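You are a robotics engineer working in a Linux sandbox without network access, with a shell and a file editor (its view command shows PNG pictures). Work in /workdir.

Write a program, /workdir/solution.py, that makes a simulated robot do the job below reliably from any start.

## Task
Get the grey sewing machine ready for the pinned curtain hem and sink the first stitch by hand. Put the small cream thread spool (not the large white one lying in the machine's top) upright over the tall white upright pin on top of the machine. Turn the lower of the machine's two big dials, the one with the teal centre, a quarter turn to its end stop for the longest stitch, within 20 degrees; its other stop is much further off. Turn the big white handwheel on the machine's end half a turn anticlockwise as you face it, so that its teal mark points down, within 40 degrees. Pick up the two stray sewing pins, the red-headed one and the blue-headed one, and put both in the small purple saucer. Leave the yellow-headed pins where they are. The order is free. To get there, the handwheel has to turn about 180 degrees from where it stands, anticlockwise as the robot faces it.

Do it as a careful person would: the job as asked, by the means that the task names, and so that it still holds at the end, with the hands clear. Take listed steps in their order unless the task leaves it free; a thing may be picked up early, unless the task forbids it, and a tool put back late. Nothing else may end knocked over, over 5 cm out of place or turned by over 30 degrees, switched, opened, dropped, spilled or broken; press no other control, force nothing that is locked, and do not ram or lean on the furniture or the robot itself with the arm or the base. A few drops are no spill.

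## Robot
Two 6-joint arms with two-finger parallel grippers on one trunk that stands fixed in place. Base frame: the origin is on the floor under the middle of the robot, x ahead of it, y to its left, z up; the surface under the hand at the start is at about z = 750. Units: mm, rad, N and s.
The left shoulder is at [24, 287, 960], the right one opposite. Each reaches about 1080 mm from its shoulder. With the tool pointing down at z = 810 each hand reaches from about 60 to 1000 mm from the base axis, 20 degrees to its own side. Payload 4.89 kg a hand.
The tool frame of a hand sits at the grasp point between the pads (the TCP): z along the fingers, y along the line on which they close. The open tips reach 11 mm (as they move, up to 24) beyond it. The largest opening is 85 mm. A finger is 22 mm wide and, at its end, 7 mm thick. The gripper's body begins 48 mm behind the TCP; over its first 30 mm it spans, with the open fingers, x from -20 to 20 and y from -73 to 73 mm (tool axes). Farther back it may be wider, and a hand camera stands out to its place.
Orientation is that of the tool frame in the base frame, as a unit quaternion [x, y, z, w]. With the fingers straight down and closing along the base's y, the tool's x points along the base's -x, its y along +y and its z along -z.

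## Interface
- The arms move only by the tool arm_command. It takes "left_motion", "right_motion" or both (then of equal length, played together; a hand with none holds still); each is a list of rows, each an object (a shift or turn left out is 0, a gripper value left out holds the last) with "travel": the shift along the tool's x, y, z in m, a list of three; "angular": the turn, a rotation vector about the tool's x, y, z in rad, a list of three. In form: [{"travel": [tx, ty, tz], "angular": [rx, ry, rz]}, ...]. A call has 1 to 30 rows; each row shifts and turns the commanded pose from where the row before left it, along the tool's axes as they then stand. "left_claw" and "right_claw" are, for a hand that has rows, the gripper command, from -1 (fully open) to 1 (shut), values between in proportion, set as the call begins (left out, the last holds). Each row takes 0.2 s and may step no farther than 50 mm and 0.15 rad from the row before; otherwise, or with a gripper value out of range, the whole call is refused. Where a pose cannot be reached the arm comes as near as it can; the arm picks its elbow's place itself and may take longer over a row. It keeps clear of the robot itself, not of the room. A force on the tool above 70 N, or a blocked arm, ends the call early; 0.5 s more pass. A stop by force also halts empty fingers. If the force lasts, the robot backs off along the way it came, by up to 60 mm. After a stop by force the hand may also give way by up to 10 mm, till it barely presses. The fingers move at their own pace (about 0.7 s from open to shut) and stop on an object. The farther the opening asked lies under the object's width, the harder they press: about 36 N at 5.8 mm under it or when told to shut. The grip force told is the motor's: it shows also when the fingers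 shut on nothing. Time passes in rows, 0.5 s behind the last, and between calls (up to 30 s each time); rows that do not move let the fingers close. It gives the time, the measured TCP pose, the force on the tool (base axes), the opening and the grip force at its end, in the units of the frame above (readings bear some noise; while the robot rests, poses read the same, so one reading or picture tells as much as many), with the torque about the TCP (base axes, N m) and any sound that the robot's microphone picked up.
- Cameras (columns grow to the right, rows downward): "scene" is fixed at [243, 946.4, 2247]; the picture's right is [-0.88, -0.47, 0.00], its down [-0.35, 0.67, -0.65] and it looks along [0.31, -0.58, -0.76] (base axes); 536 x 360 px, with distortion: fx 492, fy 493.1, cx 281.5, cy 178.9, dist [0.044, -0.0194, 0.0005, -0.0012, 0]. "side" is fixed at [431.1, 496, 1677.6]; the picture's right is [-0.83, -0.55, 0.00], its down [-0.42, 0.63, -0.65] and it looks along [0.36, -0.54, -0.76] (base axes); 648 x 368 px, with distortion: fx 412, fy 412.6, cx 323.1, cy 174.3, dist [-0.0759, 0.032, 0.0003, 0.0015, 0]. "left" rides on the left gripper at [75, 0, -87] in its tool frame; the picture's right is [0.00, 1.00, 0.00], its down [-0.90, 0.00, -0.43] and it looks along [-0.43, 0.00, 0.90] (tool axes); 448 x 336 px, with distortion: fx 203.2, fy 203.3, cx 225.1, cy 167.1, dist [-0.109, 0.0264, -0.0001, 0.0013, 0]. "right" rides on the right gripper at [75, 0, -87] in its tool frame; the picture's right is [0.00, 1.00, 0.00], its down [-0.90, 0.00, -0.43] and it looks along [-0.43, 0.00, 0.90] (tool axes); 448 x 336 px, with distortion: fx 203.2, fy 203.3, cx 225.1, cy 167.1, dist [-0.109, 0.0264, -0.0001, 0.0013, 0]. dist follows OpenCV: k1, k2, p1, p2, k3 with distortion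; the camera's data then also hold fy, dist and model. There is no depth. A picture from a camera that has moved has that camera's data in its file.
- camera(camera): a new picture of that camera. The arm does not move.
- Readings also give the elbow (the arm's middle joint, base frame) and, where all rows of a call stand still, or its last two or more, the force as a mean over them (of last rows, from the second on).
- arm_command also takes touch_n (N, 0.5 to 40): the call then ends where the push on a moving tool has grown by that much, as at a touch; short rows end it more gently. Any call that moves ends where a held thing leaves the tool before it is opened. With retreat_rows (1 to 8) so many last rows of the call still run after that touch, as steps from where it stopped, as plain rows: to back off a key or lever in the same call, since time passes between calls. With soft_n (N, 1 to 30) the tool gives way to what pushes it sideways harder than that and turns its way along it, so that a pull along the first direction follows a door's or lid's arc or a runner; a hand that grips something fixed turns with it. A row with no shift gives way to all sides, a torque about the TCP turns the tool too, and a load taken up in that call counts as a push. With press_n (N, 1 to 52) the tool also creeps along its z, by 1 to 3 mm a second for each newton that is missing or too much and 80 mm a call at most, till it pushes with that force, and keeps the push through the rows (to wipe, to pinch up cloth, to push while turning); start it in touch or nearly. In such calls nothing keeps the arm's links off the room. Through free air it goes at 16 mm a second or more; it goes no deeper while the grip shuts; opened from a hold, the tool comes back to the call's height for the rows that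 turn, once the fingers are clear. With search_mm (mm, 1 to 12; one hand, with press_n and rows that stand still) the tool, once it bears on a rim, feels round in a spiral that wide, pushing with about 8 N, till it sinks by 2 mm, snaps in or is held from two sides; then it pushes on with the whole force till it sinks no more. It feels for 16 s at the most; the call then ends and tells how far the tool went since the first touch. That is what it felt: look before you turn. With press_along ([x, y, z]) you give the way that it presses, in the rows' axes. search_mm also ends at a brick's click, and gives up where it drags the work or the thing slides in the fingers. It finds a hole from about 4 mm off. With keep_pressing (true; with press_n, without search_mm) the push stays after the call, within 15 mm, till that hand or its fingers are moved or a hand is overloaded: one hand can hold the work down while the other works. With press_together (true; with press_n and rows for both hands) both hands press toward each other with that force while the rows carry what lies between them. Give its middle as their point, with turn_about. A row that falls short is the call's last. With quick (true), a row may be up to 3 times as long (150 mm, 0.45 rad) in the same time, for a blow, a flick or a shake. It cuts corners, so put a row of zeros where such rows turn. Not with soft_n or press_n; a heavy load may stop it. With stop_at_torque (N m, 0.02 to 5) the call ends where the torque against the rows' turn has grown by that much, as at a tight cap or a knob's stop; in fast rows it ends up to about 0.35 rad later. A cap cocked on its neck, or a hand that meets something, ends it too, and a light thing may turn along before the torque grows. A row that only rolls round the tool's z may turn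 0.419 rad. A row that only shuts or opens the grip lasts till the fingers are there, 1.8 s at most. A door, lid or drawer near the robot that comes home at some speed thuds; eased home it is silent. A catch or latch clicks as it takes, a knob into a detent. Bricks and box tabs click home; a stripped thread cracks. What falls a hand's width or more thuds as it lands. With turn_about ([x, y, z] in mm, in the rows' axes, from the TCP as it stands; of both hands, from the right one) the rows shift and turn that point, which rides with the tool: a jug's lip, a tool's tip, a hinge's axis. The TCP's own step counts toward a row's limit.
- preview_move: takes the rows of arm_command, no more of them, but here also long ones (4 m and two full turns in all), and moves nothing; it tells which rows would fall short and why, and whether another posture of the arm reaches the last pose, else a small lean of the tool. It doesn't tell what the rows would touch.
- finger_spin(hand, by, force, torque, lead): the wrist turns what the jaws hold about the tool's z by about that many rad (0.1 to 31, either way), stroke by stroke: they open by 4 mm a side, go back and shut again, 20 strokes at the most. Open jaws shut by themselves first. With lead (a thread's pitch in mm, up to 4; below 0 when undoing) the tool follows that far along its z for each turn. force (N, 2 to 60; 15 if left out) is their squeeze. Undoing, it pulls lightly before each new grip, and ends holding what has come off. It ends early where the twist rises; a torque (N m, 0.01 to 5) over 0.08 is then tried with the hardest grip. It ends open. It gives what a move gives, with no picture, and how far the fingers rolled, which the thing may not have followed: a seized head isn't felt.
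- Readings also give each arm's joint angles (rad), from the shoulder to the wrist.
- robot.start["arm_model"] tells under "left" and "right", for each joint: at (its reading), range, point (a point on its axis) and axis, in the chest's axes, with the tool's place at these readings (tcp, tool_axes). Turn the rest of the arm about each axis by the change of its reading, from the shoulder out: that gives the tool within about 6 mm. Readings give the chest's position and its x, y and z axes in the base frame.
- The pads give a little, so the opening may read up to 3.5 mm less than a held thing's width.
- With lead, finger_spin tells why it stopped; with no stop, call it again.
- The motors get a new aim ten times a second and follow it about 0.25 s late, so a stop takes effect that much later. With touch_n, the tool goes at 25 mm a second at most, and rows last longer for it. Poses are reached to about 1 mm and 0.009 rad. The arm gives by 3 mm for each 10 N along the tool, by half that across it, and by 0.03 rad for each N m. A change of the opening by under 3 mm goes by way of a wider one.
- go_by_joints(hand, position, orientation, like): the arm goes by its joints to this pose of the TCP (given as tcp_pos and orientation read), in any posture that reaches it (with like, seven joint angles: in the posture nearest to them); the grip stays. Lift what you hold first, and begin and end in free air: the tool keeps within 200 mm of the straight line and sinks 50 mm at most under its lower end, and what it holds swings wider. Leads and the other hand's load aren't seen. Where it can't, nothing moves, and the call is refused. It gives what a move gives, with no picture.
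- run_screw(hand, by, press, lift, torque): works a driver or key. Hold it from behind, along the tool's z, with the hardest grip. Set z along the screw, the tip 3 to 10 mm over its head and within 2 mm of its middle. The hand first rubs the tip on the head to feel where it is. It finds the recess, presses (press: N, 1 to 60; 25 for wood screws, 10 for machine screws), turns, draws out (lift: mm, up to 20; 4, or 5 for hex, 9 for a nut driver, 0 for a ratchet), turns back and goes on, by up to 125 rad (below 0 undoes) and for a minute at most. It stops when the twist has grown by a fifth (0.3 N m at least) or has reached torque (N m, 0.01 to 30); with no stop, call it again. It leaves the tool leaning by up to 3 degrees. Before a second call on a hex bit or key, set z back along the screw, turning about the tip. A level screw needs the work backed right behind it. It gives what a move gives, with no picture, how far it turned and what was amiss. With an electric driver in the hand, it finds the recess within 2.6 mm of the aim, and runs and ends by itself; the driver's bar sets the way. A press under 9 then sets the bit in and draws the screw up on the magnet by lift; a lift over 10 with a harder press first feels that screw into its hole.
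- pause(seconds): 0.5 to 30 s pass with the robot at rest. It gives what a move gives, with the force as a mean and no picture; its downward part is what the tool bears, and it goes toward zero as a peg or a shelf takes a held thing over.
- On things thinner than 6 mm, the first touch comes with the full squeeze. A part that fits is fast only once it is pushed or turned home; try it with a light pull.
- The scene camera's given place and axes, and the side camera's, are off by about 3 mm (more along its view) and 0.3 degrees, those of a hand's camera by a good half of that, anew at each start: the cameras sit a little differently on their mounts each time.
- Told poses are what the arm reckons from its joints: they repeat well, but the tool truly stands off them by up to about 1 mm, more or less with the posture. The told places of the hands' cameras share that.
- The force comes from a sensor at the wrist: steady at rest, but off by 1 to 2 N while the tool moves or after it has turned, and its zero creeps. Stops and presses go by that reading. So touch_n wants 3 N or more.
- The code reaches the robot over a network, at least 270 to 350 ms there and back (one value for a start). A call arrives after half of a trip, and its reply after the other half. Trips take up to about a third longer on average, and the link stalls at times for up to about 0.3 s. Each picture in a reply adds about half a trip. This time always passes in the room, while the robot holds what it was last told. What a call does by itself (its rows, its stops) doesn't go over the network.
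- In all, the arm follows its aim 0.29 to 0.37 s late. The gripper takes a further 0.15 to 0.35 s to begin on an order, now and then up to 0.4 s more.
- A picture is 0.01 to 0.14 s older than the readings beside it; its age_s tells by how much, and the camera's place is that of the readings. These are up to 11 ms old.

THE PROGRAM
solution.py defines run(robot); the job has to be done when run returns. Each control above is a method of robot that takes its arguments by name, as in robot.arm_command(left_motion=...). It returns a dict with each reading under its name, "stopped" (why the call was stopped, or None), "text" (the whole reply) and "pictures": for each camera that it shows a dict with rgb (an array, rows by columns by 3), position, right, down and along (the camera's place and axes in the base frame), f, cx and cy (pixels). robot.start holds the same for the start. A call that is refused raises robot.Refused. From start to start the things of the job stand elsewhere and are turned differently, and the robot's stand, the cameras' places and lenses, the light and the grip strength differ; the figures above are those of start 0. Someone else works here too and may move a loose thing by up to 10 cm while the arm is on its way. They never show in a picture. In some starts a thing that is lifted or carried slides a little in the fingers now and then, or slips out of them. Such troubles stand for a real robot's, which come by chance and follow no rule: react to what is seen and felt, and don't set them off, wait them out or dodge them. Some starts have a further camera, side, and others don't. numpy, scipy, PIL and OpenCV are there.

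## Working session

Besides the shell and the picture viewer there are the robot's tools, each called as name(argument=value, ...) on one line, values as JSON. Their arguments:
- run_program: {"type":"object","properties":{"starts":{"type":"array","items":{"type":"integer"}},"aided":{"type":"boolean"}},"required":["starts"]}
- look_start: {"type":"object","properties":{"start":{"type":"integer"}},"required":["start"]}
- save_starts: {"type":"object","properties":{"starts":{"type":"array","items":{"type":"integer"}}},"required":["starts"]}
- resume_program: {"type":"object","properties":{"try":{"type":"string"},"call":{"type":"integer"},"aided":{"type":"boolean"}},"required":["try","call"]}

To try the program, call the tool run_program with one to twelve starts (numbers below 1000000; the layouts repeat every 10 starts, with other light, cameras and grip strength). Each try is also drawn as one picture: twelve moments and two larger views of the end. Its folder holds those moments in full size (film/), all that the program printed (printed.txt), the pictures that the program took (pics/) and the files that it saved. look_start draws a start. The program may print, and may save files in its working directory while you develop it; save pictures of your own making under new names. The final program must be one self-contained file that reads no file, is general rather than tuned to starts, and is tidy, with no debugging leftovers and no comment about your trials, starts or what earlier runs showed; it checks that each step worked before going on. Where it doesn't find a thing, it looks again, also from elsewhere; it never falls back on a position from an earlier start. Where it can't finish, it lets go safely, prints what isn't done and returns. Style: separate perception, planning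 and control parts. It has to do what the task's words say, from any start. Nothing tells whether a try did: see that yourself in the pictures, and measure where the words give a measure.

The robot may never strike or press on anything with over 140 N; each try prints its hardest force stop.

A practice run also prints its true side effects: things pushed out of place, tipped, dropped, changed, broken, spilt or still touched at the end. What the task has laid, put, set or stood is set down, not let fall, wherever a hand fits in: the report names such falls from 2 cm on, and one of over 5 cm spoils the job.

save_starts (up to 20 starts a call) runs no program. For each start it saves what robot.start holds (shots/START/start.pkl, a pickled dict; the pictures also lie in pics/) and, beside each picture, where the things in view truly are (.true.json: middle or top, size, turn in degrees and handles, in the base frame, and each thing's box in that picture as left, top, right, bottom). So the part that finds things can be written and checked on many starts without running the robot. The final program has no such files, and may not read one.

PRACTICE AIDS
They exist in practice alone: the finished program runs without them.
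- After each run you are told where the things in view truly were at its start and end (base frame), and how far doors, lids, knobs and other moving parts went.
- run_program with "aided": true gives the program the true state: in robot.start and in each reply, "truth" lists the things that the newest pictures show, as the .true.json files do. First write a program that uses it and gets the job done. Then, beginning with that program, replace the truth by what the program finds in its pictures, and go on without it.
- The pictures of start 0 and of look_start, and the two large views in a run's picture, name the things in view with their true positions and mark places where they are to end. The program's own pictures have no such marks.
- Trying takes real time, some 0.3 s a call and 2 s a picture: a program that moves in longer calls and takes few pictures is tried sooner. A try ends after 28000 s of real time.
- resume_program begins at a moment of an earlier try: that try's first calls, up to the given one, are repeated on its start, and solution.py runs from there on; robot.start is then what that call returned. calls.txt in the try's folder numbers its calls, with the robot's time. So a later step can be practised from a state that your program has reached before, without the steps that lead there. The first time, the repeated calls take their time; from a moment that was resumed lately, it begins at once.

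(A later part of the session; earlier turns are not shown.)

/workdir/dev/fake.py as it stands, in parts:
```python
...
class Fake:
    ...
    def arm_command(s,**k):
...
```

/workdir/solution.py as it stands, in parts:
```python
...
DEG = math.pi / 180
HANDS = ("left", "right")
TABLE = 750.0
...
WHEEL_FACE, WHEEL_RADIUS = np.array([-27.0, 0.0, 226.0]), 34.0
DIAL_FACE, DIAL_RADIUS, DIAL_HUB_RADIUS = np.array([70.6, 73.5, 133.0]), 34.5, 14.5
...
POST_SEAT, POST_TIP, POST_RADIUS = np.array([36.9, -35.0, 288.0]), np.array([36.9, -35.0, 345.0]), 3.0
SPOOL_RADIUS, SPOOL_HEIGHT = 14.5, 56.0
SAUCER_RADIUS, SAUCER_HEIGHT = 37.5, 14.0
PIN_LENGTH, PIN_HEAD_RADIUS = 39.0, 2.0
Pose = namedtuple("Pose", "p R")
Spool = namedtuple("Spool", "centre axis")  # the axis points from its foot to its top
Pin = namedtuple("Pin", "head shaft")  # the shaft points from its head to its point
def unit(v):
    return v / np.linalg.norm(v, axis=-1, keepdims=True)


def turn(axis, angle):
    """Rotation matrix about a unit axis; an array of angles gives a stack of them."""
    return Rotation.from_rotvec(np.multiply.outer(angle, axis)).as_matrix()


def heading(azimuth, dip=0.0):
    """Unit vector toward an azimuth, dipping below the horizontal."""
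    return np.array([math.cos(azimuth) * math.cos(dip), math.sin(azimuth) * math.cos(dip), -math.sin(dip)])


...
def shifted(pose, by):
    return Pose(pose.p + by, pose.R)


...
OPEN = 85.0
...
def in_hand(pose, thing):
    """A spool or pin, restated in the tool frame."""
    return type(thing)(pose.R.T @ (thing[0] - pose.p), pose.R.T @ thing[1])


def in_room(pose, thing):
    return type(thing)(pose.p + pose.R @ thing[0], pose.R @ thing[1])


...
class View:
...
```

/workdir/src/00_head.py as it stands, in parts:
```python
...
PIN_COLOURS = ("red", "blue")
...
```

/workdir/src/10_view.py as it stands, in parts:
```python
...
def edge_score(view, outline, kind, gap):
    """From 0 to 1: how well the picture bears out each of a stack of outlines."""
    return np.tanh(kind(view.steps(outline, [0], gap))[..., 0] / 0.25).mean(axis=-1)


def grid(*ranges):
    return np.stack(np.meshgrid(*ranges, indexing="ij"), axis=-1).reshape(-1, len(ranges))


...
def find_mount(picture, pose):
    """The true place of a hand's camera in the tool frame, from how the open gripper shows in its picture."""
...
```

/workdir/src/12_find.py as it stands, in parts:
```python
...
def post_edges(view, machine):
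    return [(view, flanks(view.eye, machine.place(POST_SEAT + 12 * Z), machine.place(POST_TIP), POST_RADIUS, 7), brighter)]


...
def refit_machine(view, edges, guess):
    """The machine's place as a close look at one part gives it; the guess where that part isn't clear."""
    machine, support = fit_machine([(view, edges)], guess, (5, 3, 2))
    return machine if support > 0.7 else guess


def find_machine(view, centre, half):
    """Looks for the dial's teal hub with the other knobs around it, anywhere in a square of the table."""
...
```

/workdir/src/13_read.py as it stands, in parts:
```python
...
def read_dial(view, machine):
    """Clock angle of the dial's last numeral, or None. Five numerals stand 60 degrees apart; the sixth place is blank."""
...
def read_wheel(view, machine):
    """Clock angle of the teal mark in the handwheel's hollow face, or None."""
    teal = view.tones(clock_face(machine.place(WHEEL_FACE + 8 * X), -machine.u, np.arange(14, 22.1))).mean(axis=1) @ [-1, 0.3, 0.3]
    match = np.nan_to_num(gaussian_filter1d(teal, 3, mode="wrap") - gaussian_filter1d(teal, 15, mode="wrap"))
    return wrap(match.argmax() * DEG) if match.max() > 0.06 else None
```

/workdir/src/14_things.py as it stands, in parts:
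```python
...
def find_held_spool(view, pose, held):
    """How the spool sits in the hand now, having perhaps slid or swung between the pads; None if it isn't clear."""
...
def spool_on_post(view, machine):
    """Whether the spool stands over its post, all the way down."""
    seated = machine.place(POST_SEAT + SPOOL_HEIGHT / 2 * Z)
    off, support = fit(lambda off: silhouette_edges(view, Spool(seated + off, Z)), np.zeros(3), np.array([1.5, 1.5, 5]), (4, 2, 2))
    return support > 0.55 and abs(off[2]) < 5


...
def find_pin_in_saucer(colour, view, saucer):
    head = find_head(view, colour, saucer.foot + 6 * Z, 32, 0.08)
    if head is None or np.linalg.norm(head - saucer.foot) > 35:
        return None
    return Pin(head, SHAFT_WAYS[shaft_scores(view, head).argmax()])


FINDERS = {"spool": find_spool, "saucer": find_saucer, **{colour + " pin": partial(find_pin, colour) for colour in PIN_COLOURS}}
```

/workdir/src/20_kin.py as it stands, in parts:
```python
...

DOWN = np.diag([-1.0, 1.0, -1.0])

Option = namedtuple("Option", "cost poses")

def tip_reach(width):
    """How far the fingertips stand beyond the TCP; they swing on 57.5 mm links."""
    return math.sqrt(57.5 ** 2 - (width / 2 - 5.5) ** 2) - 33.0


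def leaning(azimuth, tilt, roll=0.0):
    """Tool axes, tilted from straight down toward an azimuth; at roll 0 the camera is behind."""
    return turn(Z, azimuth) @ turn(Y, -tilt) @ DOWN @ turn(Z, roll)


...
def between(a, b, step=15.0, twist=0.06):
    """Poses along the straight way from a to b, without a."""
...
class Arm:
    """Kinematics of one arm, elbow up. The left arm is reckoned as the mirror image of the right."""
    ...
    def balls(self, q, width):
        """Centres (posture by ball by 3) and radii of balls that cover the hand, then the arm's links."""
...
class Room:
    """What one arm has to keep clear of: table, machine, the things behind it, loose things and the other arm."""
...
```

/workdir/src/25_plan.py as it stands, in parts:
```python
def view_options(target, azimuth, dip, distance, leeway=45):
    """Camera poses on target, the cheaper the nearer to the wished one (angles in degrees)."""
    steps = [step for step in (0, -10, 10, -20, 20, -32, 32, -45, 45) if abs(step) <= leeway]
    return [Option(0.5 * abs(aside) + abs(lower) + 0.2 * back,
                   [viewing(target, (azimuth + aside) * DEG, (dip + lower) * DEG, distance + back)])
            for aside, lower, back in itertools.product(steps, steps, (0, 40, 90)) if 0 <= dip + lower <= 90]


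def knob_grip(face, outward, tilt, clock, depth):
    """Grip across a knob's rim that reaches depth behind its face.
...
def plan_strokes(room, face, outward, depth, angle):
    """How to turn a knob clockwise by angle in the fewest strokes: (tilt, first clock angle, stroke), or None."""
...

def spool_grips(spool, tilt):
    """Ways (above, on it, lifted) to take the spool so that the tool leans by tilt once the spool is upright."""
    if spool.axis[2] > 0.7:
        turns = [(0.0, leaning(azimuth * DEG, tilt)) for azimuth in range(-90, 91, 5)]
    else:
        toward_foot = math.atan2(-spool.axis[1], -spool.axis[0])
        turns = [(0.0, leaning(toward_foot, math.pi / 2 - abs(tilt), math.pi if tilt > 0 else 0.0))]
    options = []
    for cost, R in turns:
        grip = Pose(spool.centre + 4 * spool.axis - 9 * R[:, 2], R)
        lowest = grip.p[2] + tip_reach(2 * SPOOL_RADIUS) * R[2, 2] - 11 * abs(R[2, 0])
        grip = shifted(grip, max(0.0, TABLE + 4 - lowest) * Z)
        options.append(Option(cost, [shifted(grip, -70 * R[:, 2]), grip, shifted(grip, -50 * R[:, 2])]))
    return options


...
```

```bash
cd /workdir && python3 - <<'E'
import re,os
def sub(f,a,b):
    s=open(f).read(); assert a in s,(f,a); open(f,'w').write(s.replace(a,b))
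sub('src/13_read.py','WHEEL_FACE + 8 * X','WHEEL_FACE + 2 * X')
sub('src/14_things.py','''    return support > 0.55 and abs(off[2]) < 5
''','''    bare = edge_score(*post_edges(view, machine)[0], gap=4) > 0.5
    return support > 0.55 and abs(off[2]) < 5 and not bare
''')
sub('src/20_kin.py','''Option = namedtuple''','''PARKED = np.array([-0.05, -0.45, 1.45, 1.0, 1.57, 0.0])

Option = namedtuple''')
sub('src/20_kin.py','DOWN = np.diag([-1.0, 1.0, -1.0])\n\n','DOWN = np.diag([-1.0, 1.0, -1.0])\n')
s=open('src/25_plan.py').read()
s=s[:s.index('def spool_grips')]+'''def search_spots(machine, near=None):
    """Places from which to look the table over: the likeliest first, or the nearest to where a thing went missing."""
    spots = [machine.place([u, v, 0]) for u, v in ((0, 260), (-30, 460), (-130, 340), (80, 390), (100, 220),
                                                   (-160, 160), (90, 560), (-170, 0), (-280, 300))]
    return spots if near is None else sorted(spots, key=lambda spot: np.linalg.norm(spot - near))


def cover(thing):
    """Balls (centre, radius) that cover a loose thing."""
    if isinstance(thing, Spool):
        return [(thing.centre + along * thing.axis, SPOOL_RADIUS + 4) for along in (-17, 0, 17)]
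    if isinstance(thing, Saucer):
        return [(thing.foot + (SAUCER_RADIUS - 7) * heading(azimuth * DEG) + 8 * Z, 8) for azimuth in range(0, 360, 20)]
    return [(thing.head + along * thing.shaft, 5) for along in np.linspace(0, PIN_LENGTH, 6)]


def free_spots(machine, balls):
    """Places on the open table before the machine that are clear of loose things, the roomiest first."""
    def space(spot):
        return min([np.linalg.norm(spot - centre) - radius for centre, radius in balls] + [90])

    spots = [machine.place([u, v, 0]) for u, v in grid([0, -40, 40, -80], [260, 220, 300, 340, 180])]
    return sorted((spot for spot in spots if space(spot) > 40), key=space, reverse=True)


def spool_grips(spool, tilts):
    """Ways (above, on it, lifted) to take the spool so that the tool leans by one of tilts once the spool is upright.

    With a positive tilt the camera is then below the tool, from where it sees the spool's foot.
    """
    options = []
    for rank, tilt in enumerate(np.multiply(tilts, DEG)):
        if spool.axis[2] > 0.7:
            ways = [(spool.centre + 4 * Z, leaning(azimuth * DEG, tilt)) for azimuth in range(-90, 91, 5)]
        else:
            ways = [(spool.centre + 4 * up, leaning(math.atan2(-up[1], -up[0]), math.pi / 2 - abs(tilt), math.pi * (tilt > 0)))
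                    for up in (spool.axis, -spool.axis)]
        for middle, R in ways:
            grip = Pose(middle - 9 * R[:, 2], R)
            lowest = grip.p[2] + tip_reach(2 * SPOOL_RADIUS) * R[2, 2] - 11 * abs(R[2, 0])
            grip = shifted(grip, max(0.0, TABLE + 4 - lowest) * Z)
            options.append(Option(2.0 * rank, [shifted(grip, -70 * R[:, 2]), grip, shifted(grip, 25 * Z - 25 * R[:, 2])]))
    return options


def spool_settings(held, foot, rise):
    """Ways (near, above, down, withdrawn) to stand the held spool upright on foot."""
    upright = Rotation.align_vectors([Z, Y], [held.axis, Y], weights=[np.inf, 1])[0].as_matrix()
    options = []
    for azimuth in range(-180, 180, 5):
        R = turn(Z, azimuth * DEG) @ upright
        down = Pose(foot + SPOOL_HEIGHT / 2 * Z - R @ held.centre, R)
        above = shifted(down, rise * Z)
        options.append(Option(0.0, [shifted(above, -25 * R[:, 2]), above, down, shifted(down, -65 * R[:, 2])]))
    return options


def pin_grips(pin):
    """Ways (above, on the table) to pinch a pin's head between the very fingertips."""
    options, along = [], math.atan2(pin.shaft[1], pin.shaft[0])
    for flip, skew, tilt in itertools.product((0, 180), (0, -15, 15, -30, 30, -45, 45), range(-40, 41, 5)):
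        R = leaning(along + (flip + skew) * DEG, tilt * DEG)
        # The head goes to the pad's low corner, or, with a level pad, to the side where the shaft leaves it.
        inset = min(7.0, 0.75 / math.tan(abs(tilt) * DEG) - 0.75 * math.tan(abs(tilt) * DEG)) if tilt else 7.0
        side = np.sign(tilt) if tilt else np.sign(pin.shaft @ R[:, 0])
        corner = pin.head - PIN_HEAD_RADIUS * Z + side * inset * unit(R[:, 0] * [1, 1, 0])
        grip = Pose(corner - R @ [11 * side, 0, tip_reach(10.0)], R)
        options.append(Option(abs(tilt) + 0.25 * abs(skew) + flip / 60, [shifted(grip, -45 * R[:, 2]), grip]))
    return options


def pin_releases(held, saucer, others):
    """Ways (above, low in the saucer) to let a held pin go on the saucer's floor, beside the pins that lie there."""
    options, along = [], np.linspace(0, PIN_LENGTH, 14)[:, None]
    lowest = np.array([[11, 0, tip_reach(10.0)], [-11, 0, tip_reach(10.0)], held.head + PIN_LENGTH * held.shaft])
    for azimuth, tilt in itertools.product(range(-180, 180, 15), range(-50, 51, 5)):
        R = leaning(azimuth * DEG, tilt * DEG)
        for aside in (-4.5, 4.5):
            p = saucer.foot + R @ (aside * Y - held.head - 13 * held.shaft)
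            p[2] = TABLE + 11.5 - (lowest @ R.T)[:, 2].min()
            line = p + (held.head + along * held.shaft) @ R.T
            apart = min([cdist(line[:, :2], (other.head + along * other.shaft)[:, :2]).min() for other in others] + [7])
            cost = line[:, 2].mean() - TABLE + 0.1 * abs(tilt) - 0.5 * apart
            options.append(Option(cost, [Pose(p - 40 * R[:, 2], R), Pose(p, R)]))
    return options


'''
open('src/25_plan.py','w').write(s)
E
cat > src/30_ctl.py <<'E'
# ======================================================================================
# Control
# ======================================================================================

class Trouble(Exception):
    """A step could not go on as planned."""


class Body:
    """Moves the arm that is at work, works its gripper and takes pictures."""

    def __init__(self, robot):
        self.robot, self.reading, self.hand = robot, robot.start, "right"
        self.arms = {hand: Arm(hand, robot.start) for hand in HANDS}
        self.mounts = {hand: [] for hand in HANDS}

    def pose(self, hand=None):
        hand = hand or self.hand
        return Pose(np.array(self.reading[hand + "_tcp_pos"], float),
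                    Rotation.from_quat(self.reading[hand + "_orientation"]).as_matrix())

    def joints(self, hand=None):
        return np.delete(self.reading[(hand or self.hand) + "_joint angles"], 2)

    def width(self, hand=None):
        return float(np.clip(self.reading[(hand or self.hand) + "_width"], 0, OPEN))

    def view(self, camera, picture):
        """The picture as a View; one that shows the open gripper also tells where its camera truly sits."""
        if camera not in HANDS:
            return View(picture)
        pose, mounts = self.pose(camera), self.mounts[camera]
        mount = find_mount(picture, pose) if len(mounts) < 3 and self.width(camera) > OPEN - 1 else None
        if mount is not None:
            mounts.append(mount)
        return View(picture, pose.p + pose.R @ np.median(mounts, axis=0) if mounts else None)

    def look(self, camera=None):
        camera = camera or self.hand
        return self.view(camera, self.robot.camera(camera=camera)["pictures"][camera])

    def follow(self, poses, width=None, **options):
        """Plays one row for each pose. Returns why the motion ended early, or None."""
        if width is not None:
            options[self.hand + "_claw"] = float(np.clip(1 - 2 * width / OPEN, -1, 1))
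        for first in range(0, len(poses), 30):
            way = [self.pose()] + poses[first:first + 30]
            rows = [{"travel": (a.R.T @ (b.p - a.p) / 1000).tolist(),
                     "angular": Rotation.from_matrix(a.R.T @ b.R).as_rotvec().tolist()} for a, b in zip(way, way[1:])]
            try:
                self.reading = self.robot.arm_command(**{self.hand + "_motion": rows}, **options)
            except self.robot.Refused as refusal:
                raise Trouble(f"a move was refused ({refusal})") from refusal
            if self.reading["stopped"]:
                return self.reading["stopped"]
        return None

    def move(self, poses, width=None):
        """Follows poses through what should be free air."""
        stopped = self.follow(poses, width)
        if stopped or np.linalg.norm(self.pose().p - poses[-1].p) > 20:
            raise Trouble(stopped or "the arm fell short of its aim")

    def line(self, goal, speed=100.0, width=None):
        """Moves straight to goal at about speed mm/s."""
        self.move(between(self.pose(), goal, 0.2 * speed, 0.1), width)

    def feel(self, goal, force, speed=25.0):
        """Moves straight toward goal. Returns whether a touch of that force ended the move."""
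        return bool(self.follow(between(self.pose(), goal, 0.2 * speed, 0.1), touch_n=force))

    def press_down(self, force, **options):
        pose = self.pose()
        self.follow([pose] * 3, press_n=force, press_along=(pose.R.T @ -Z).tolist(), **options)

    def grip(self, width):
        """Opens or shuts the fingers. Returns the opening that they come to."""
        self.follow([self.pose()], width)
        return self.width()

    def along(self, route, width=None, speed=170.0):
        """Moves through a list of postures."""
        arm, poses = self.arms[self.hand], []
        for a, b in zip(route, route[1:]):
            fine = arm.poses(np.linspace(a, b, 21))
            shift = max(np.linalg.norm(g.p - f.p) for f, g in zip(fine, fine[1:]))
            spin = max(Rotation.from_matrix(f.R.T @ g.R).magnitude() for f, g in zip(fine, fine[1:]))
            count = math.ceil(max(20 * shift / (0.2 * speed), 20 * spin / 0.125, np.abs(b - a).max() / 0.14, 1))
            poses += arm.poses(np.linspace(a, b, count + 1))[1:]
        self.move(poses, width)


class Bench:
    """Keeps what is known of the work place, takes the arms around it and looks for things on it."""

    def __init__(self, body):
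        self.body, self.machine = body, None
        self.seen = {}  # the loose things on the table, as last seen
        self.held = None  # what the working hand holds, in its tool frame
        self.missed_at = None  # where a thing last went missing
        self.spool_placed = False

    def room(self, hand, touching=None):
        """The room as it is for that hand once it is at work; touching names the thing that it may meet."""
        other = HANDS[hand == "left"]
        posture = self.body.joints(other) if hand == self.body.hand else PARKED
        return Room(self.body.arms[hand], self.machine, self.body.arms[other].balls(posture, OPEN),
                    self.loose_balls(touching), self.spool_placed, touching)

    def loose_balls(self, without=None):
        return [ball for name, thing in self.seen.items() if name != without for ball in cover(thing)]

    def use(self, hand):
        """Puts that hand to work; the other waits parked."""
        if hand != self.body.hand:
            self.park()
            self.body.hand = hand

    def park(self):
        self.go_posture(PARKED, OPEN)

    def go_posture(self, posture, width=None):
        body = self.body
        route = self.room(body.hand).route(body.joints(), posture, max(body.width(), width or 0))
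        if route is None:
            raise Trouble("there is no clear way for the arm")
        body.along(route, width)

    def go(self, pose, width=None):
        self.go_posture(self.body.arms[self.body.hand].joints([pose])[0], width)

    def choose(self, options, width, finger_gap=2.0, touching=None):
        """The poses of the best option. Where only the other hand can follow one and nothing is held, that hand takes over."""
        for hand in sorted(HANDS, key=lambda hand: hand != self.body.hand)[:1 if self.held else 2]:
            option = self.room(hand, touching).choose(options, width, finger_gap)
            if option:
                self.use(hand)
                return option.poses
        raise Trouble("it is out of reach")

    def see(self, target, dip, distance, azimuth=None):
        """A picture of target, toward an azimuth counted from the machine's, or else from the shoulder's side (degrees)."""
        if azimuth is None:
            toward = math.atan2(*(target - self.body.arms[self.body.hand].base)[1::-1])
        else:
            toward = self.machine.yaw + azimuth * DEG
        pose, = self.choose(view_options(target, toward / DEG, dip, distance), OPEN, 20)
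        self.go(pose, None if self.held else OPEN)
        return self.body.look()

    def first_views(self):
        """The pictures of the start; after them, new ones with the arms out of the way; after those, ones from a hand."""
        pictures = self.body.robot.start["pictures"]
        views = {camera: self.body.view(camera, picture) for camera, picture in pictures.items()}
        fixed = [camera for camera in views if camera not in HANDS]
        yield from (views[camera] for camera in fixed)
        self.use("left")
        self.park()
        yield from (self.body.look(camera) for camera in fixed)
        for y in (-200, 200):
            yield self.see(np.array([750, y, TABLE + 100]), 45, 600)

    def locate_machine(self):
        """Finds the machine roughly from afar, then exactly from a corner that shows handwheel, dials and post."""
        for view in self.first_views():
            rough = find_machine(view, (750, 0), 600)
            if rough:
                self.machine = rough
                self.use("left")
                exact = find_machine(self.see(rough.place([40, 30, 190]), 25, 330, -35), rough.place(DIAL_FACE), 60)
                if exact:
                    self.machine = exact
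                    return
        raise Trouble("the sewing machine was not found")

    def scan(self, spot):
        """Looks down on the table about spot and notes the loose things there."""
        view = self.see(spot, 75, 240)
        for name, finder in FINDERS.items():
            thing = None if name == "spool" and self.spool_placed else finder(view, spot, 220)
            if thing:
                self.seen[name] = thing

    def inspect(self, name):
        """Looks closely at where a thing was last seen, and follows it if it has moved. Returns whether it is there."""
        for _ in range(3):
            if name not in self.seen:
                break
            place = self.seen[name][0]
            view = self.see(place, 63, 190 if name == "spool" else 165)
            if self.check(name, view, 45):
                return True
        return False

    def check(self, name, view, leeway):
        """Updates a thing's place from a picture that should show it. Returns whether it has stayed within leeway."""
        place = self.seen.pop(name)[0]
        thing = FINDERS[name](view, place, 30) or FINDERS[name](view, place, 140)
        if not thing:
            self.missed_at = place
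            return False
        self.seen[name] = thing
        return np.linalg.norm(thing[0] - place) <= leeway

    def seek(self, name):
        """Returns a thing as seen from close by; searches the table if it isn't where it was last seen."""
        if self.inspect(name):
            return self.seen[name]
        for spot in search_spots(self.machine, self.missed_at):
            self.scan(spot)
            if self.inspect(name):
                return self.seen[name]
        raise Trouble(f"the {name} is nowhere to be seen")

    def let_go(self, width, away):
        self.held = None
        self.body.grip(width)
        self.body.line(away)


E
cat > src/40_job.py <<'E'
class SpoolStep:
    """Stands the spool over the post on the machine's top."""
    goal = "the spool on its pin"
    POST_TILTS, TABLE_TILTS = (30, 35, 38, 25), (30, 20, 38, 10, 45, -45, -55, -65)

    def __init__(self, bench):
        self.bench, self.body = bench, bench.body

    def attempt(self):
        bench = self.bench
        if not bench.spool_placed:
            bench.use("right")
            if not self.take(bench.seek("spool")):
                self.put_down()
                raise Trouble("the spool had to be stood where the other grip is possible")
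            self.thread_on()
            if spool_on_post(self.body.look(), bench.machine):
                return
        if not spool_on_post(bench.see(bench.machine.place(POST_SEAT + 28 * Z), 20, 220, -40), bench.machine):
            bench.spool_placed = False
            raise Trouble("the spool is not on the pin")

    def holding(self, spool, pose):
        """The spool in the tool frame, centred by the pads, with its foot as the end away from the hand."""
        centre, axis = in_hand(pose, spool)
        return Spool(centre * (X + Z), unit(axis * (X + Z)) * -np.sign(axis[2]))

    def plan_grip(self, spool):
        """The poses of a grip, and whether the spool can go to the post in that grip."""
        bench, seat = self.bench, self.bench.machine.place(POST_SEAT)
        for hand, tilt in itertools.product(reversed(HANDS), self.POST_TILTS):
            grip = bench.room(hand, "spool").choose(spool_grips(spool, [tilt]), 60)
            if grip and bench.room(hand, "post").choose(spool_settings(self.holding(spool, grip.poses[1]), seat, 72), 50):
                bench.use(hand)
                return grip.poses, True
        return bench.choose(spool_grips(spool, self.TABLE_TILTS), 60, touching="spool"), False

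    def take(self, spool):
        """Picks the spool up. Returns whether it can go straight to the post."""
        bench, body = self.bench, self.body
        (above, grip, lifted), direct = self.plan_grip(spool)
        bench.go(above, 60)
        if not bench.check("spool", body.look(), 8):
            raise Trouble("the spool has moved")
        now = bench.seen["spool"]
        shift = now.centre - spool.centre
        if body.feel(shifted(grip, shift), 6) or abs(body.grip(0) - 2 * SPOOL_RADIUS) > 4:
            bench.let_go(60, above)
            raise Trouble("the fingers missed the spool")
        bench.held = self.holding(bench.seen.pop("spool"), body.pose())
        body.line(shifted(lifted, shift), 70)
        return direct

    def hover(self):
        """Brings the spool upright over the post, going by a picture of both. Returns the poses (above, down, withdrawn)."""
        bench, body, machine = self.bench, self.body, self.bench.machine
        for look in range(4):
            near, above, down, withdrawn = bench.choose(spool_settings(bench.held, machine.place(POST_SEAT), 72), 50, touching="post")
            off = np.linalg.norm(above.p - body.pose().p)
            if look and off < 6:
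                return above, down, withdrawn
            if off > 30:
                bench.go(near)
            body.line(above)
            view = body.look()
            machine = refit_machine(view, seat_edges, machine)
            bench.held = find_held_spool(view, body.pose(), bench.held) or bench.held
        raise Trouble("the spool keeps shifting in the fingers")

    def thread_on(self):
        """Lowers the spool over the post, feeling for the bore where it catches, and lets go."""
        body = self.body
        for search in (5, 8, 10):
            above, down, withdrawn = self.hover()
            body.line(shifted(above, -8 * Z), 50)
            body.feel(shifted(down, -3 * Z), 4, 20)
            if body.pose().p[2] > down.p[2] + 4 and body.width() > SPOOL_RADIUS:
                body.press_down(6, search_mm=search)
            if body.pose().p[2] < down.p[2] + 15 or body.width() < SPOOL_RADIUS:
                self.bench.spool_placed = True
                return self.bench.let_go(50, withdrawn)
            body.line(shifted(body.pose(), (above.p[2] - body.pose().p[2]) * Z), 40)
        raise Trouble("the spool doesn't go over the pin")

    def put_down(self):
        """Stands the held spool on a free part of the table."""
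        bench, body = self.bench, self.body
        for spot in free_spots(bench.machine, bench.loose_balls()):
            setting = bench.room(body.hand).choose(spool_settings(bench.held, spot, 20), 60)
            if setting:
                near, above, down, withdrawn = setting.poses
                bench.go(near)
                body.line(above)
                body.feel(shifted(down, -6 * Z), 4, 15)
                bench.seen["spool"] = Spool(spot + SPOOL_HEIGHT / 2 * Z, Z)
                return bench.let_go(60, withdrawn)
        raise Trouble("there is no place to stand the spool")


class KnobStep:
    """Turns a knob by its rim, stroke by stroke, until a picture shows it at the wanted angle."""

    def __init__(self, bench):
        self.bench, self.body = bench, bench.body

    def turn_by(self, name, face, outward, depth, angle, stop_torque):
        """Turns clockwise by angle, or up to a stop."""
        bench, body = self.bench, self.body
        for hand in HANDS:
            plan = plan_strokes(bench.room(hand, name), face, outward, depth, angle)
            if plan:
                break
        else:
            raise Trouble(f"the {name} is out of reach")
        tilt, first, stroke = plan
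        clocks = np.linspace(first, first + stroke, 2 + int(abs(stroke) / self.row_angle))
        grips = [knob_grip(face, outward, tilt, clock, depth) for clock in clocks]
        bench.use(hand)
        bench.go(shifted(grips[0], 30 * outward), 80)
        try:
            if body.feel(grips[0], 8):
                raise Trouble(f"the fingers met the {name} before they were around it")
            for number in range(round(angle / stroke)):
                if number:
                    body.grip(78)
                    body.move(grips[::2][::-1])
                if abs(body.grip(0) - 2 * DIAL_RADIUS) > 5:
                    raise Trouble(f"the fingers missed the {name}")
                if body.follow(grips[1:], stop_at_torque=stop_torque):
                    break
        finally:
            bench.let_go(80, shifted(body.pose(), 30 * outward))


class DialStep(KnobStep):
    """The longest stitch is set when the dial's last numeral stands at the top; it gets there clockwise."""
    goal, row_angle = "the stitch length dial at its stop", 2 * DEG

    def read(self):
        """The machine's place as the dial shows it, and how far the dial has still to turn."""
        for azimuth, dip in ((-60, 20), (-75, 32), (-50, 10)):
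            view = self.bench.see(self.bench.machine.place(DIAL_FACE), dip, 190, azimuth)
            machine = refit_machine(view, dial_edges, self.bench.machine)
            clock = read_dial(view, machine)
            if clock is not None:
                return machine, (60 * DEG - clock) % (2 * math.pi) - 60 * DEG
        raise Trouble("the dial can't be read")

    def attempt(self):
        self.bench.use("left")
        machine, to_go = self.read()
        if to_go > 7 * DEG:
            self.turn_by("dial", machine.place(DIAL_FACE), machine.v, 13, to_go + 4 * DEG, 0.5)
            machine, to_go = self.read()
        if to_go > 7 * DEG:
            raise Trouble(f"the dial is {to_go / DEG:.0f} degrees short of its stop")


class WheelStep(KnobStep):
    """The handwheel goes anticlockwise until its mark points down."""
    goal, row_angle = "the handwheel's mark pointing down", 6 * DEG

    def read(self):
        """How far the handwheel has still to turn."""
        for azimuth, dip in ((-10, 10), (-25, 20), (0, 25)):
            clock = read_wheel(self.bench.see(self.bench.machine.place(WHEEL_FACE), dip, 190, azimuth), self.bench.machine)
            if clock is not None:
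                return (clock - 135 * DEG) % (2 * math.pi) - 45 * DEG
        raise Trouble("the handwheel's mark can't be seen")

    def attempt(self):
        self.bench.use("left")
        machine, to_go = self.bench.machine, self.read()
        if abs(to_go) > 22 * DEG:
            self.turn_by("wheel", machine.place(WHEEL_FACE), -machine.u, 19, -to_go, 1.0)
            to_go = self.read()
        if abs(to_go) > 22 * DEG:
            raise Trouble(f"the mark is {to_go / DEG:.0f} degrees short of pointing down")


class PinsStep:
    """Brings the stray pins to the saucer until a picture shows both in it."""
    goal = "both stray pins in the saucer"

    def __init__(self, bench):
        self.bench, self.body = bench, bench.body
        self.inside = {}  # the pins in the saucer, placed from its foot

    def attempt(self):
        self.bench.use("left")
        for colour in self.missing():
            self.take(colour + " pin")
            self.inside[colour] = self.lay_in_saucer()
        missing = self.missing()
        if missing:
            raise Trouble("not seen in the saucer: " + ", ".join(missing))

    def missing(self):
        """Looks into the saucer and returns the colours that aren't there; one that ought to be is looked for twice."""
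        bench, found = self.bench, {}
        saucer = bench.seek("saucer")
        for view in (self.body.look, lambda: bench.see(saucer.foot, 85, 175)):
            view = view()
            for colour in PIN_COLOURS:
                pin = find_pin_in_saucer(colour, view, saucer)
                if pin:
                    found[colour] = Pin(pin.head - saucer.foot, pin.shaft)
            if set(found) >= set(self.inside):
                break
        self.inside = found
        return [colour for colour in PIN_COLOURS if colour not in found]

    def take(self, name):
        """Sets the fingertips on the table on either side of the pin's head and pinches it."""
        bench, body = self.bench, self.body
        pin = bench.seek(name)
        above, grip = bench.choose(pin_grips(pin), 20, -3, name)
        bench.go(above, 20)
        if not bench.check(name, body.look(), 4):
            raise Trouble(f"the {name} has moved")
        shift = bench.seen[name].head - pin.head
        body.line(shifted(grip, shift + 6 * Z))
        body.feel(shifted(grip, shift - 4 * Z), 3, 5)
        body.line(shifted(body.pose(), 0.3 * Z))
        if not 0.4 < body.grip(0) < 6:
            bench.let_go(20, above)
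            raise Trouble(f"the fingers missed the {name}")
        bench.held = in_hand(body.pose(), Pin(bench.seen.pop(name).head, pin.shaft))
        body.line(above, 60)

    def lay_in_saucer(self):
        """Lays the held pin in the saucer, where a look from just above shows it. Returns the pin, placed from the saucer's foot."""
        bench, body = self.bench, self.body
        for _ in range(4):
            saucer = bench.seen.get("saucer") or bench.seek("saucer")
            others = [Pin(saucer.foot + pin.head, pin.shaft) for pin in self.inside.values()]
            above, low = bench.choose(pin_releases(bench.held, saucer, others), 20, touching="saucer")
            bench.go(above)
            if bench.check("saucer", body.look(), 10):
                body.feel(shifted(low, bench.seen["saucer"].foot - saucer.foot), 3)
                pin = in_room(shifted(low, -saucer.foot), bench.held)
                bench.let_go(11, above)
                return pin
        raise Trouble("the saucer keeps moving")

    def put_down(self):
        """Lays the held pin on the table under the hand."""
        start = self.body.pose()
        self.body.feel(shifted(start, (TABLE - start.p[2]) * Z), 3)
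        self.bench.let_go(20, start)


def recover(step):
    """After a trouble: puts down what is still held, or notes where it got lost."""
    bench = step.bench
    if bench.held and bench.body.width() > 0.4:
        step.put_down()
    elif bench.held:
        bench.held, bench.missed_at = None, bench.body.pose().p


def carry_out(step, tries):
    """Attempts a step until it is done. Returns the last trouble if it never is."""
    trouble = None
    for _ in range(tries):
        try:
            recover(step)
            return step.attempt()
        except Trouble as error:
            trouble = error
            print(f"Working on {step.goal}: {trouble}")
    try:
        recover(step)
    except Trouble:
        step.bench.held = None
    return trouble


def run(robot):
    bench = Bench(Body(robot))
    steps = [(SpoolStep(bench), 8), (DialStep(bench), 4), (WheelStep(bench), 4), (PinsStep(bench), 12)]
    undone = {step.goal: "it was not begun" for step, _ in steps}
    try:
        bench.locate_machine()
        for spot in search_spots(bench.machine)[:2]:
            bench.scan(spot)
        for step, tries in steps:
            undone[step.goal] = carry_out(step, tries)
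        bench.park()
    except Trouble as trouble:
        print(f"Stopped: {trouble}")
    for goal, reason in undone.items():
        print(f"Not done: {goal}, since {reason}" if reason else f"Done: {goal}")
E
cat > dev/spy.py <<'E'


# ---- development logger (not part of the final program)
import pickle as _pk, sys as _sys, traceback as _tb
LOG=open('log.txt','w',buffering=1)
def log(*a): LOG.write(' '.join(map(str,a))+'\n')
def _r(x):
    if isinstance(x,Machine): return 'M(%.1f %.1f %.1f %.3f)'%(*x.origin,x.yaw)
    if isinstance(x,tuple): return [_r(a) for a in x]
    if isinstance(x,(np.ndarray,float)): return np.round(x,2).tolist()
    return x
def _chain():
    f=_sys._getframe(2); n=[]
    while f and f.f_code.co_name not in('run','carry_out'): n.append(f.f_code.co_name); f=f.f_back
    return '.'.join(a.strip('<>') for a in n[::-1] if a not in('look','attempt','follow','move','along','go_posture','g'))
class Spy:
    def __init__(s,robot): s.r=robot; s.start=robot.start; s.Refused=robot.Refused; s.n=0; s.last={a:b for a,b in robot.start.items() if a!='pictures'}; s.truth=robot.start.get('truth')
    def camera(s,camera):
        r=s.r.camera(camera=camera); s.n+=1; s.truth=r.get('truth')
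        _pk.dump({'pic':r['pictures'][camera],'truth':r.get('truth'),'last':s.last},open(f'v{s.n:03d}_{camera}.pkl','wb'))
        log('#',_chain(),s.n,[(t['name'][-5:],t.get('centre'),t.get('yaw'),t.get('tilt')) for t in r.get('truth') or [] if t['name'] in('small saucer','thread spool')] or '')
        return r
    def __getattr__(s,name):
        def f(**k):
            r=getattr(s.r,name)(**k); s.n+=1; s.last={a:b for a,b in r.items() if a!='pictures'}
            h='right' if 'right_motion' in k or k.get('hand')=='right' else 'left'
            extra=[l for l in r['text'].split('\n') if not l.startswith(('left','right','chest','clock','stopped'))]
            log(s.n,r.get('clock'),_chain(),h[0].upper(),len(k.get(h+'_motion',[])),{a.replace(h+'_',''):(round(b,2) if isinstance(b,float) else b) for a,b in k.items() if 'motion' not in a and a!='press_along'} or '',r.get(h+'_tcp_pos'),'F',r.get(h+'_force'),'T',r.get(h+'_torque'),'w',r.get(h+'_width'),r.get(h+'_gripper_force'),('STOP '+r['stopped'].split(';')[0][15:]) if r['stopped'] else '',[e for e in extra if e] or '')
            return r
        return f
def _wrap(name,fn):
    def g(*a,**k):
        x=fn(*a,**k); log('    ',name,a[0] if isinstance(a[0],str) else '',_r(x)); return x
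    return g
for _n in 'find_mount find_machine refit_machine read_dial read_wheel find_held_spool spool_on_post find_pin_in_saucer plan_strokes'.split(): globals()[_n]=_wrap(_n,globals()[_n])
for _n in FINDERS: FINDERS[_n]=_wrap(_n,FINDERS[_n])
_print=print
def print(*a): _print(*a); log('PRINT',*a)
_run=run
def run(robot):
    try: _run(Spy(robot))
    except Exception: log('CRASH',_tb.format_exc()); raise
E
cat > mk.sh <<'E'
#!/bin/bash
# ./mk.sh            final program;  ./mk.sh spy [extra]   with the logger
cd /workdir; python3 - "$@" <<'P'
import sys,glob,re
s='\n\n\n'.join(open(f).read().strip('\n') for f in sorted(glob.glob('src/*.py')))+'\n'
for a in sys.argv[1:]: s+=open(f'dev/{a}.py').read()
open('solution.py','w').write(s)
P
python3 -m py_compile solution.py; wc -l solution.py; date
E
./mk.sh spy; python3 -m pyflakes solution.py 2>&1 | head
```

```text
1429 solution.py
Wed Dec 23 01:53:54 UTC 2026
python3.13: No module named pyflakes
```

run_program(starts=[0,4], aided=true)

```text
start 0: the program ran to its end; ended at 256 s after 113 calls; force stops 0; side effects: none; picture: runs/008_start0/film.png
truly, at the start (base frame, mm): thread spool middle [826.0, 1.0, 778.0], turned 138.0 degrees; upright spool pin top [822.0, -282.0, 1038.0], turned 170.0 degrees; stitch length dial middle [873.0, -191.0, 883.0], turned to 150.0 degrees (shut 0.0, open 240.0); handwheel middle [778.0, -239.0, 976.0], turned to 0.0 degrees (shut 0.0, open 360.0); small saucer middle [727.0, 45.0, 757.0], turned 98.0 degrees; monitor middle [585.0, -430.0, 962.0], turned 90.0 degrees
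truly, at the end (base frame, mm): thread spool middle [821.0, -282.0, 1066.0], turned 44.0 degrees; upright spool pin top [822.0, -282.0, 1038.0], turned 170.0 degrees; stitch length dial middle [873.0, -191.0, 883.0], turned to 238.5 degrees (shut 0.0, open 240.0); handwheel middle [778.0, -239.0, 976.0], turned to 186.7 degrees (shut 0.0, open 360.0); loose pin middle [734.0, 50.0, 755.0], turned 166.0 degrees; small saucer middle [727.0, 45.0, 757.0], turned 98.0 degrees; loose pin middle [730.0, 41.0, 755.0], turned 165.0 degrees; monitor middle [585.0, -430.0, 962.0], turned 90.0 degrees
truly, parts that move: stitch length dial turns from 0 (shut) to 240 (open) degrees: 150 at the start, 149.9 to 238.7 on the way, 238.5 at the end; handwheel turns from 0 (shut) to 360 (open) degrees: 0 at the start, 0 to 186.7 on the way, 186.7 at the end; winder spindle turns from 0 (shut) to 360 (open) degrees: -0 at the start, -0 to -0 on the way, -0 at the end; stitch dial turns from 0 (shut) to 180 (open) degrees: 0 at the start, 0 to 0 on the way, 0 at the end; stitch width wheel turns from 0 (shut) to 100 (open) degrees: 50 at the start, 50 to 50 on the way, 50 at the end; needle position wheel turns from 0 (shut) to 100 (open) degrees: 50 at the start, 50 to 50 on the way, 50 at the end; thread tension wheel turns from 0 (shut) to 100 (open) degrees: 50 at the start, 50 to 50 on the way, 50 at the end; remote button one slides from 0 (shut) to 2 (open) mm: -0 at the start, -0 to -0 on the way, -0 at the end
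Working on both stray pins in the saucer: not seen in the saucer: red
Done: the spool on its pin
Done: the stitch length dial at its stop
Done: the handwheel's mark pointing down
Done: both stray pins in the saucer

start 4: the program ran to its end; ended at 275 s after 108 calls; force stops 0; side effects: none; picture: runs/008_start4/film.png
truly, at the start (base frame, mm): thread spool middle [900.0, 200.0, 778.0], turned 48.0 degrees; upright spool pin top [822.0, -282.0, 1038.0], turned 170.0 degrees; stitch length dial middle [873.0, -191.0, 883.0], turned to 150.0 degrees (shut 0.0, open 240.0); handwheel middle [778.0, -239.0, 976.0], turned to 0.0 degrees (shut 0.0, open 360.0); small saucer middle [742.0, 144.0, 757.0], turned -125.0 degrees; monitor middle [585.0, -430.0, 962.0], turned 90.0 degrees; monitor power button middle [415.0, -395.0, 888.0], slid to -0.0 (shut 0.0, open 2.0)
truly, at the end (base frame, mm): thread spool middle [822.0, -282.0, 1066.0], turned -54.0 degrees; upright spool pin top [822.0, -282.0, 1038.0], turned 170.0 degrees; stitch length dial middle [873.0, -191.0, 883.0], turned to 239.4 degrees (shut 0.0, open 240.0); handwheel middle [778.0, -239.0, 976.0], turned to 184.4 degrees (shut 0.0, open 360.0); loose pin middle [745.0, 139.0, 755.0], turned 165.0 degrees; small saucer middle [742.0, 144.0, 757.0], turned -125.0 degrees; loose pin middle [748.0, 146.0, 755.0], turned 165.0 degrees; monitor middle [585.0, -430.0, 962.0], turned 90.0 degrees; monitor power button middle [415.0, -395.0, 888.0], slid to -0.0 (shut 0.0, open 2.0)
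truly, parts that move: stitch length dial turns from 0 (shut) to 240 (open) degrees: 150 at the start, 150 to 239.5 on the way, 239.4 at the end; handwheel turns from 0 (shut) to 360 (open) degrees: 0 at the start, 0 to 184.4 on the way, 184.4 at the end; monitor power button slides from 0 (shut) to 2 (open) mm: -0 at the start, -0 to -0 on the way, -0 at the end; winder spindle turns from 0 (shut) to 360 (open) degrees: -0 at the start, -0 to -0 on the way, 0 at the end; stitch dial turns from 0 (shut) to 180 (open) degrees: 0 at the start, 0 to 0 on the way, 0 at the end; stitch width wheel turns from 0 (shut) to 100 (open) degrees: 50 at the start, 50 to 50 on the way, 50 at the end; needle position wheel turns from 0 (shut) to 100 (open) degrees: 50 at the start, 50 to 50 on the way, 50 at the end; thread tension wheel turns from 0 (shut) to 100 (open) degrees: 50 at the start, 50 to 50 on the way, 50 at the end
Working on the spool on its pin: the spool has moved
Working on the spool on its pin: the spool had to be stood where the other grip is possible
Done: the spool on its pin
Done: the stitch length dial at its stop
Done: the handwheel's mark pointing down
Done: both stray pins in the saucer
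```

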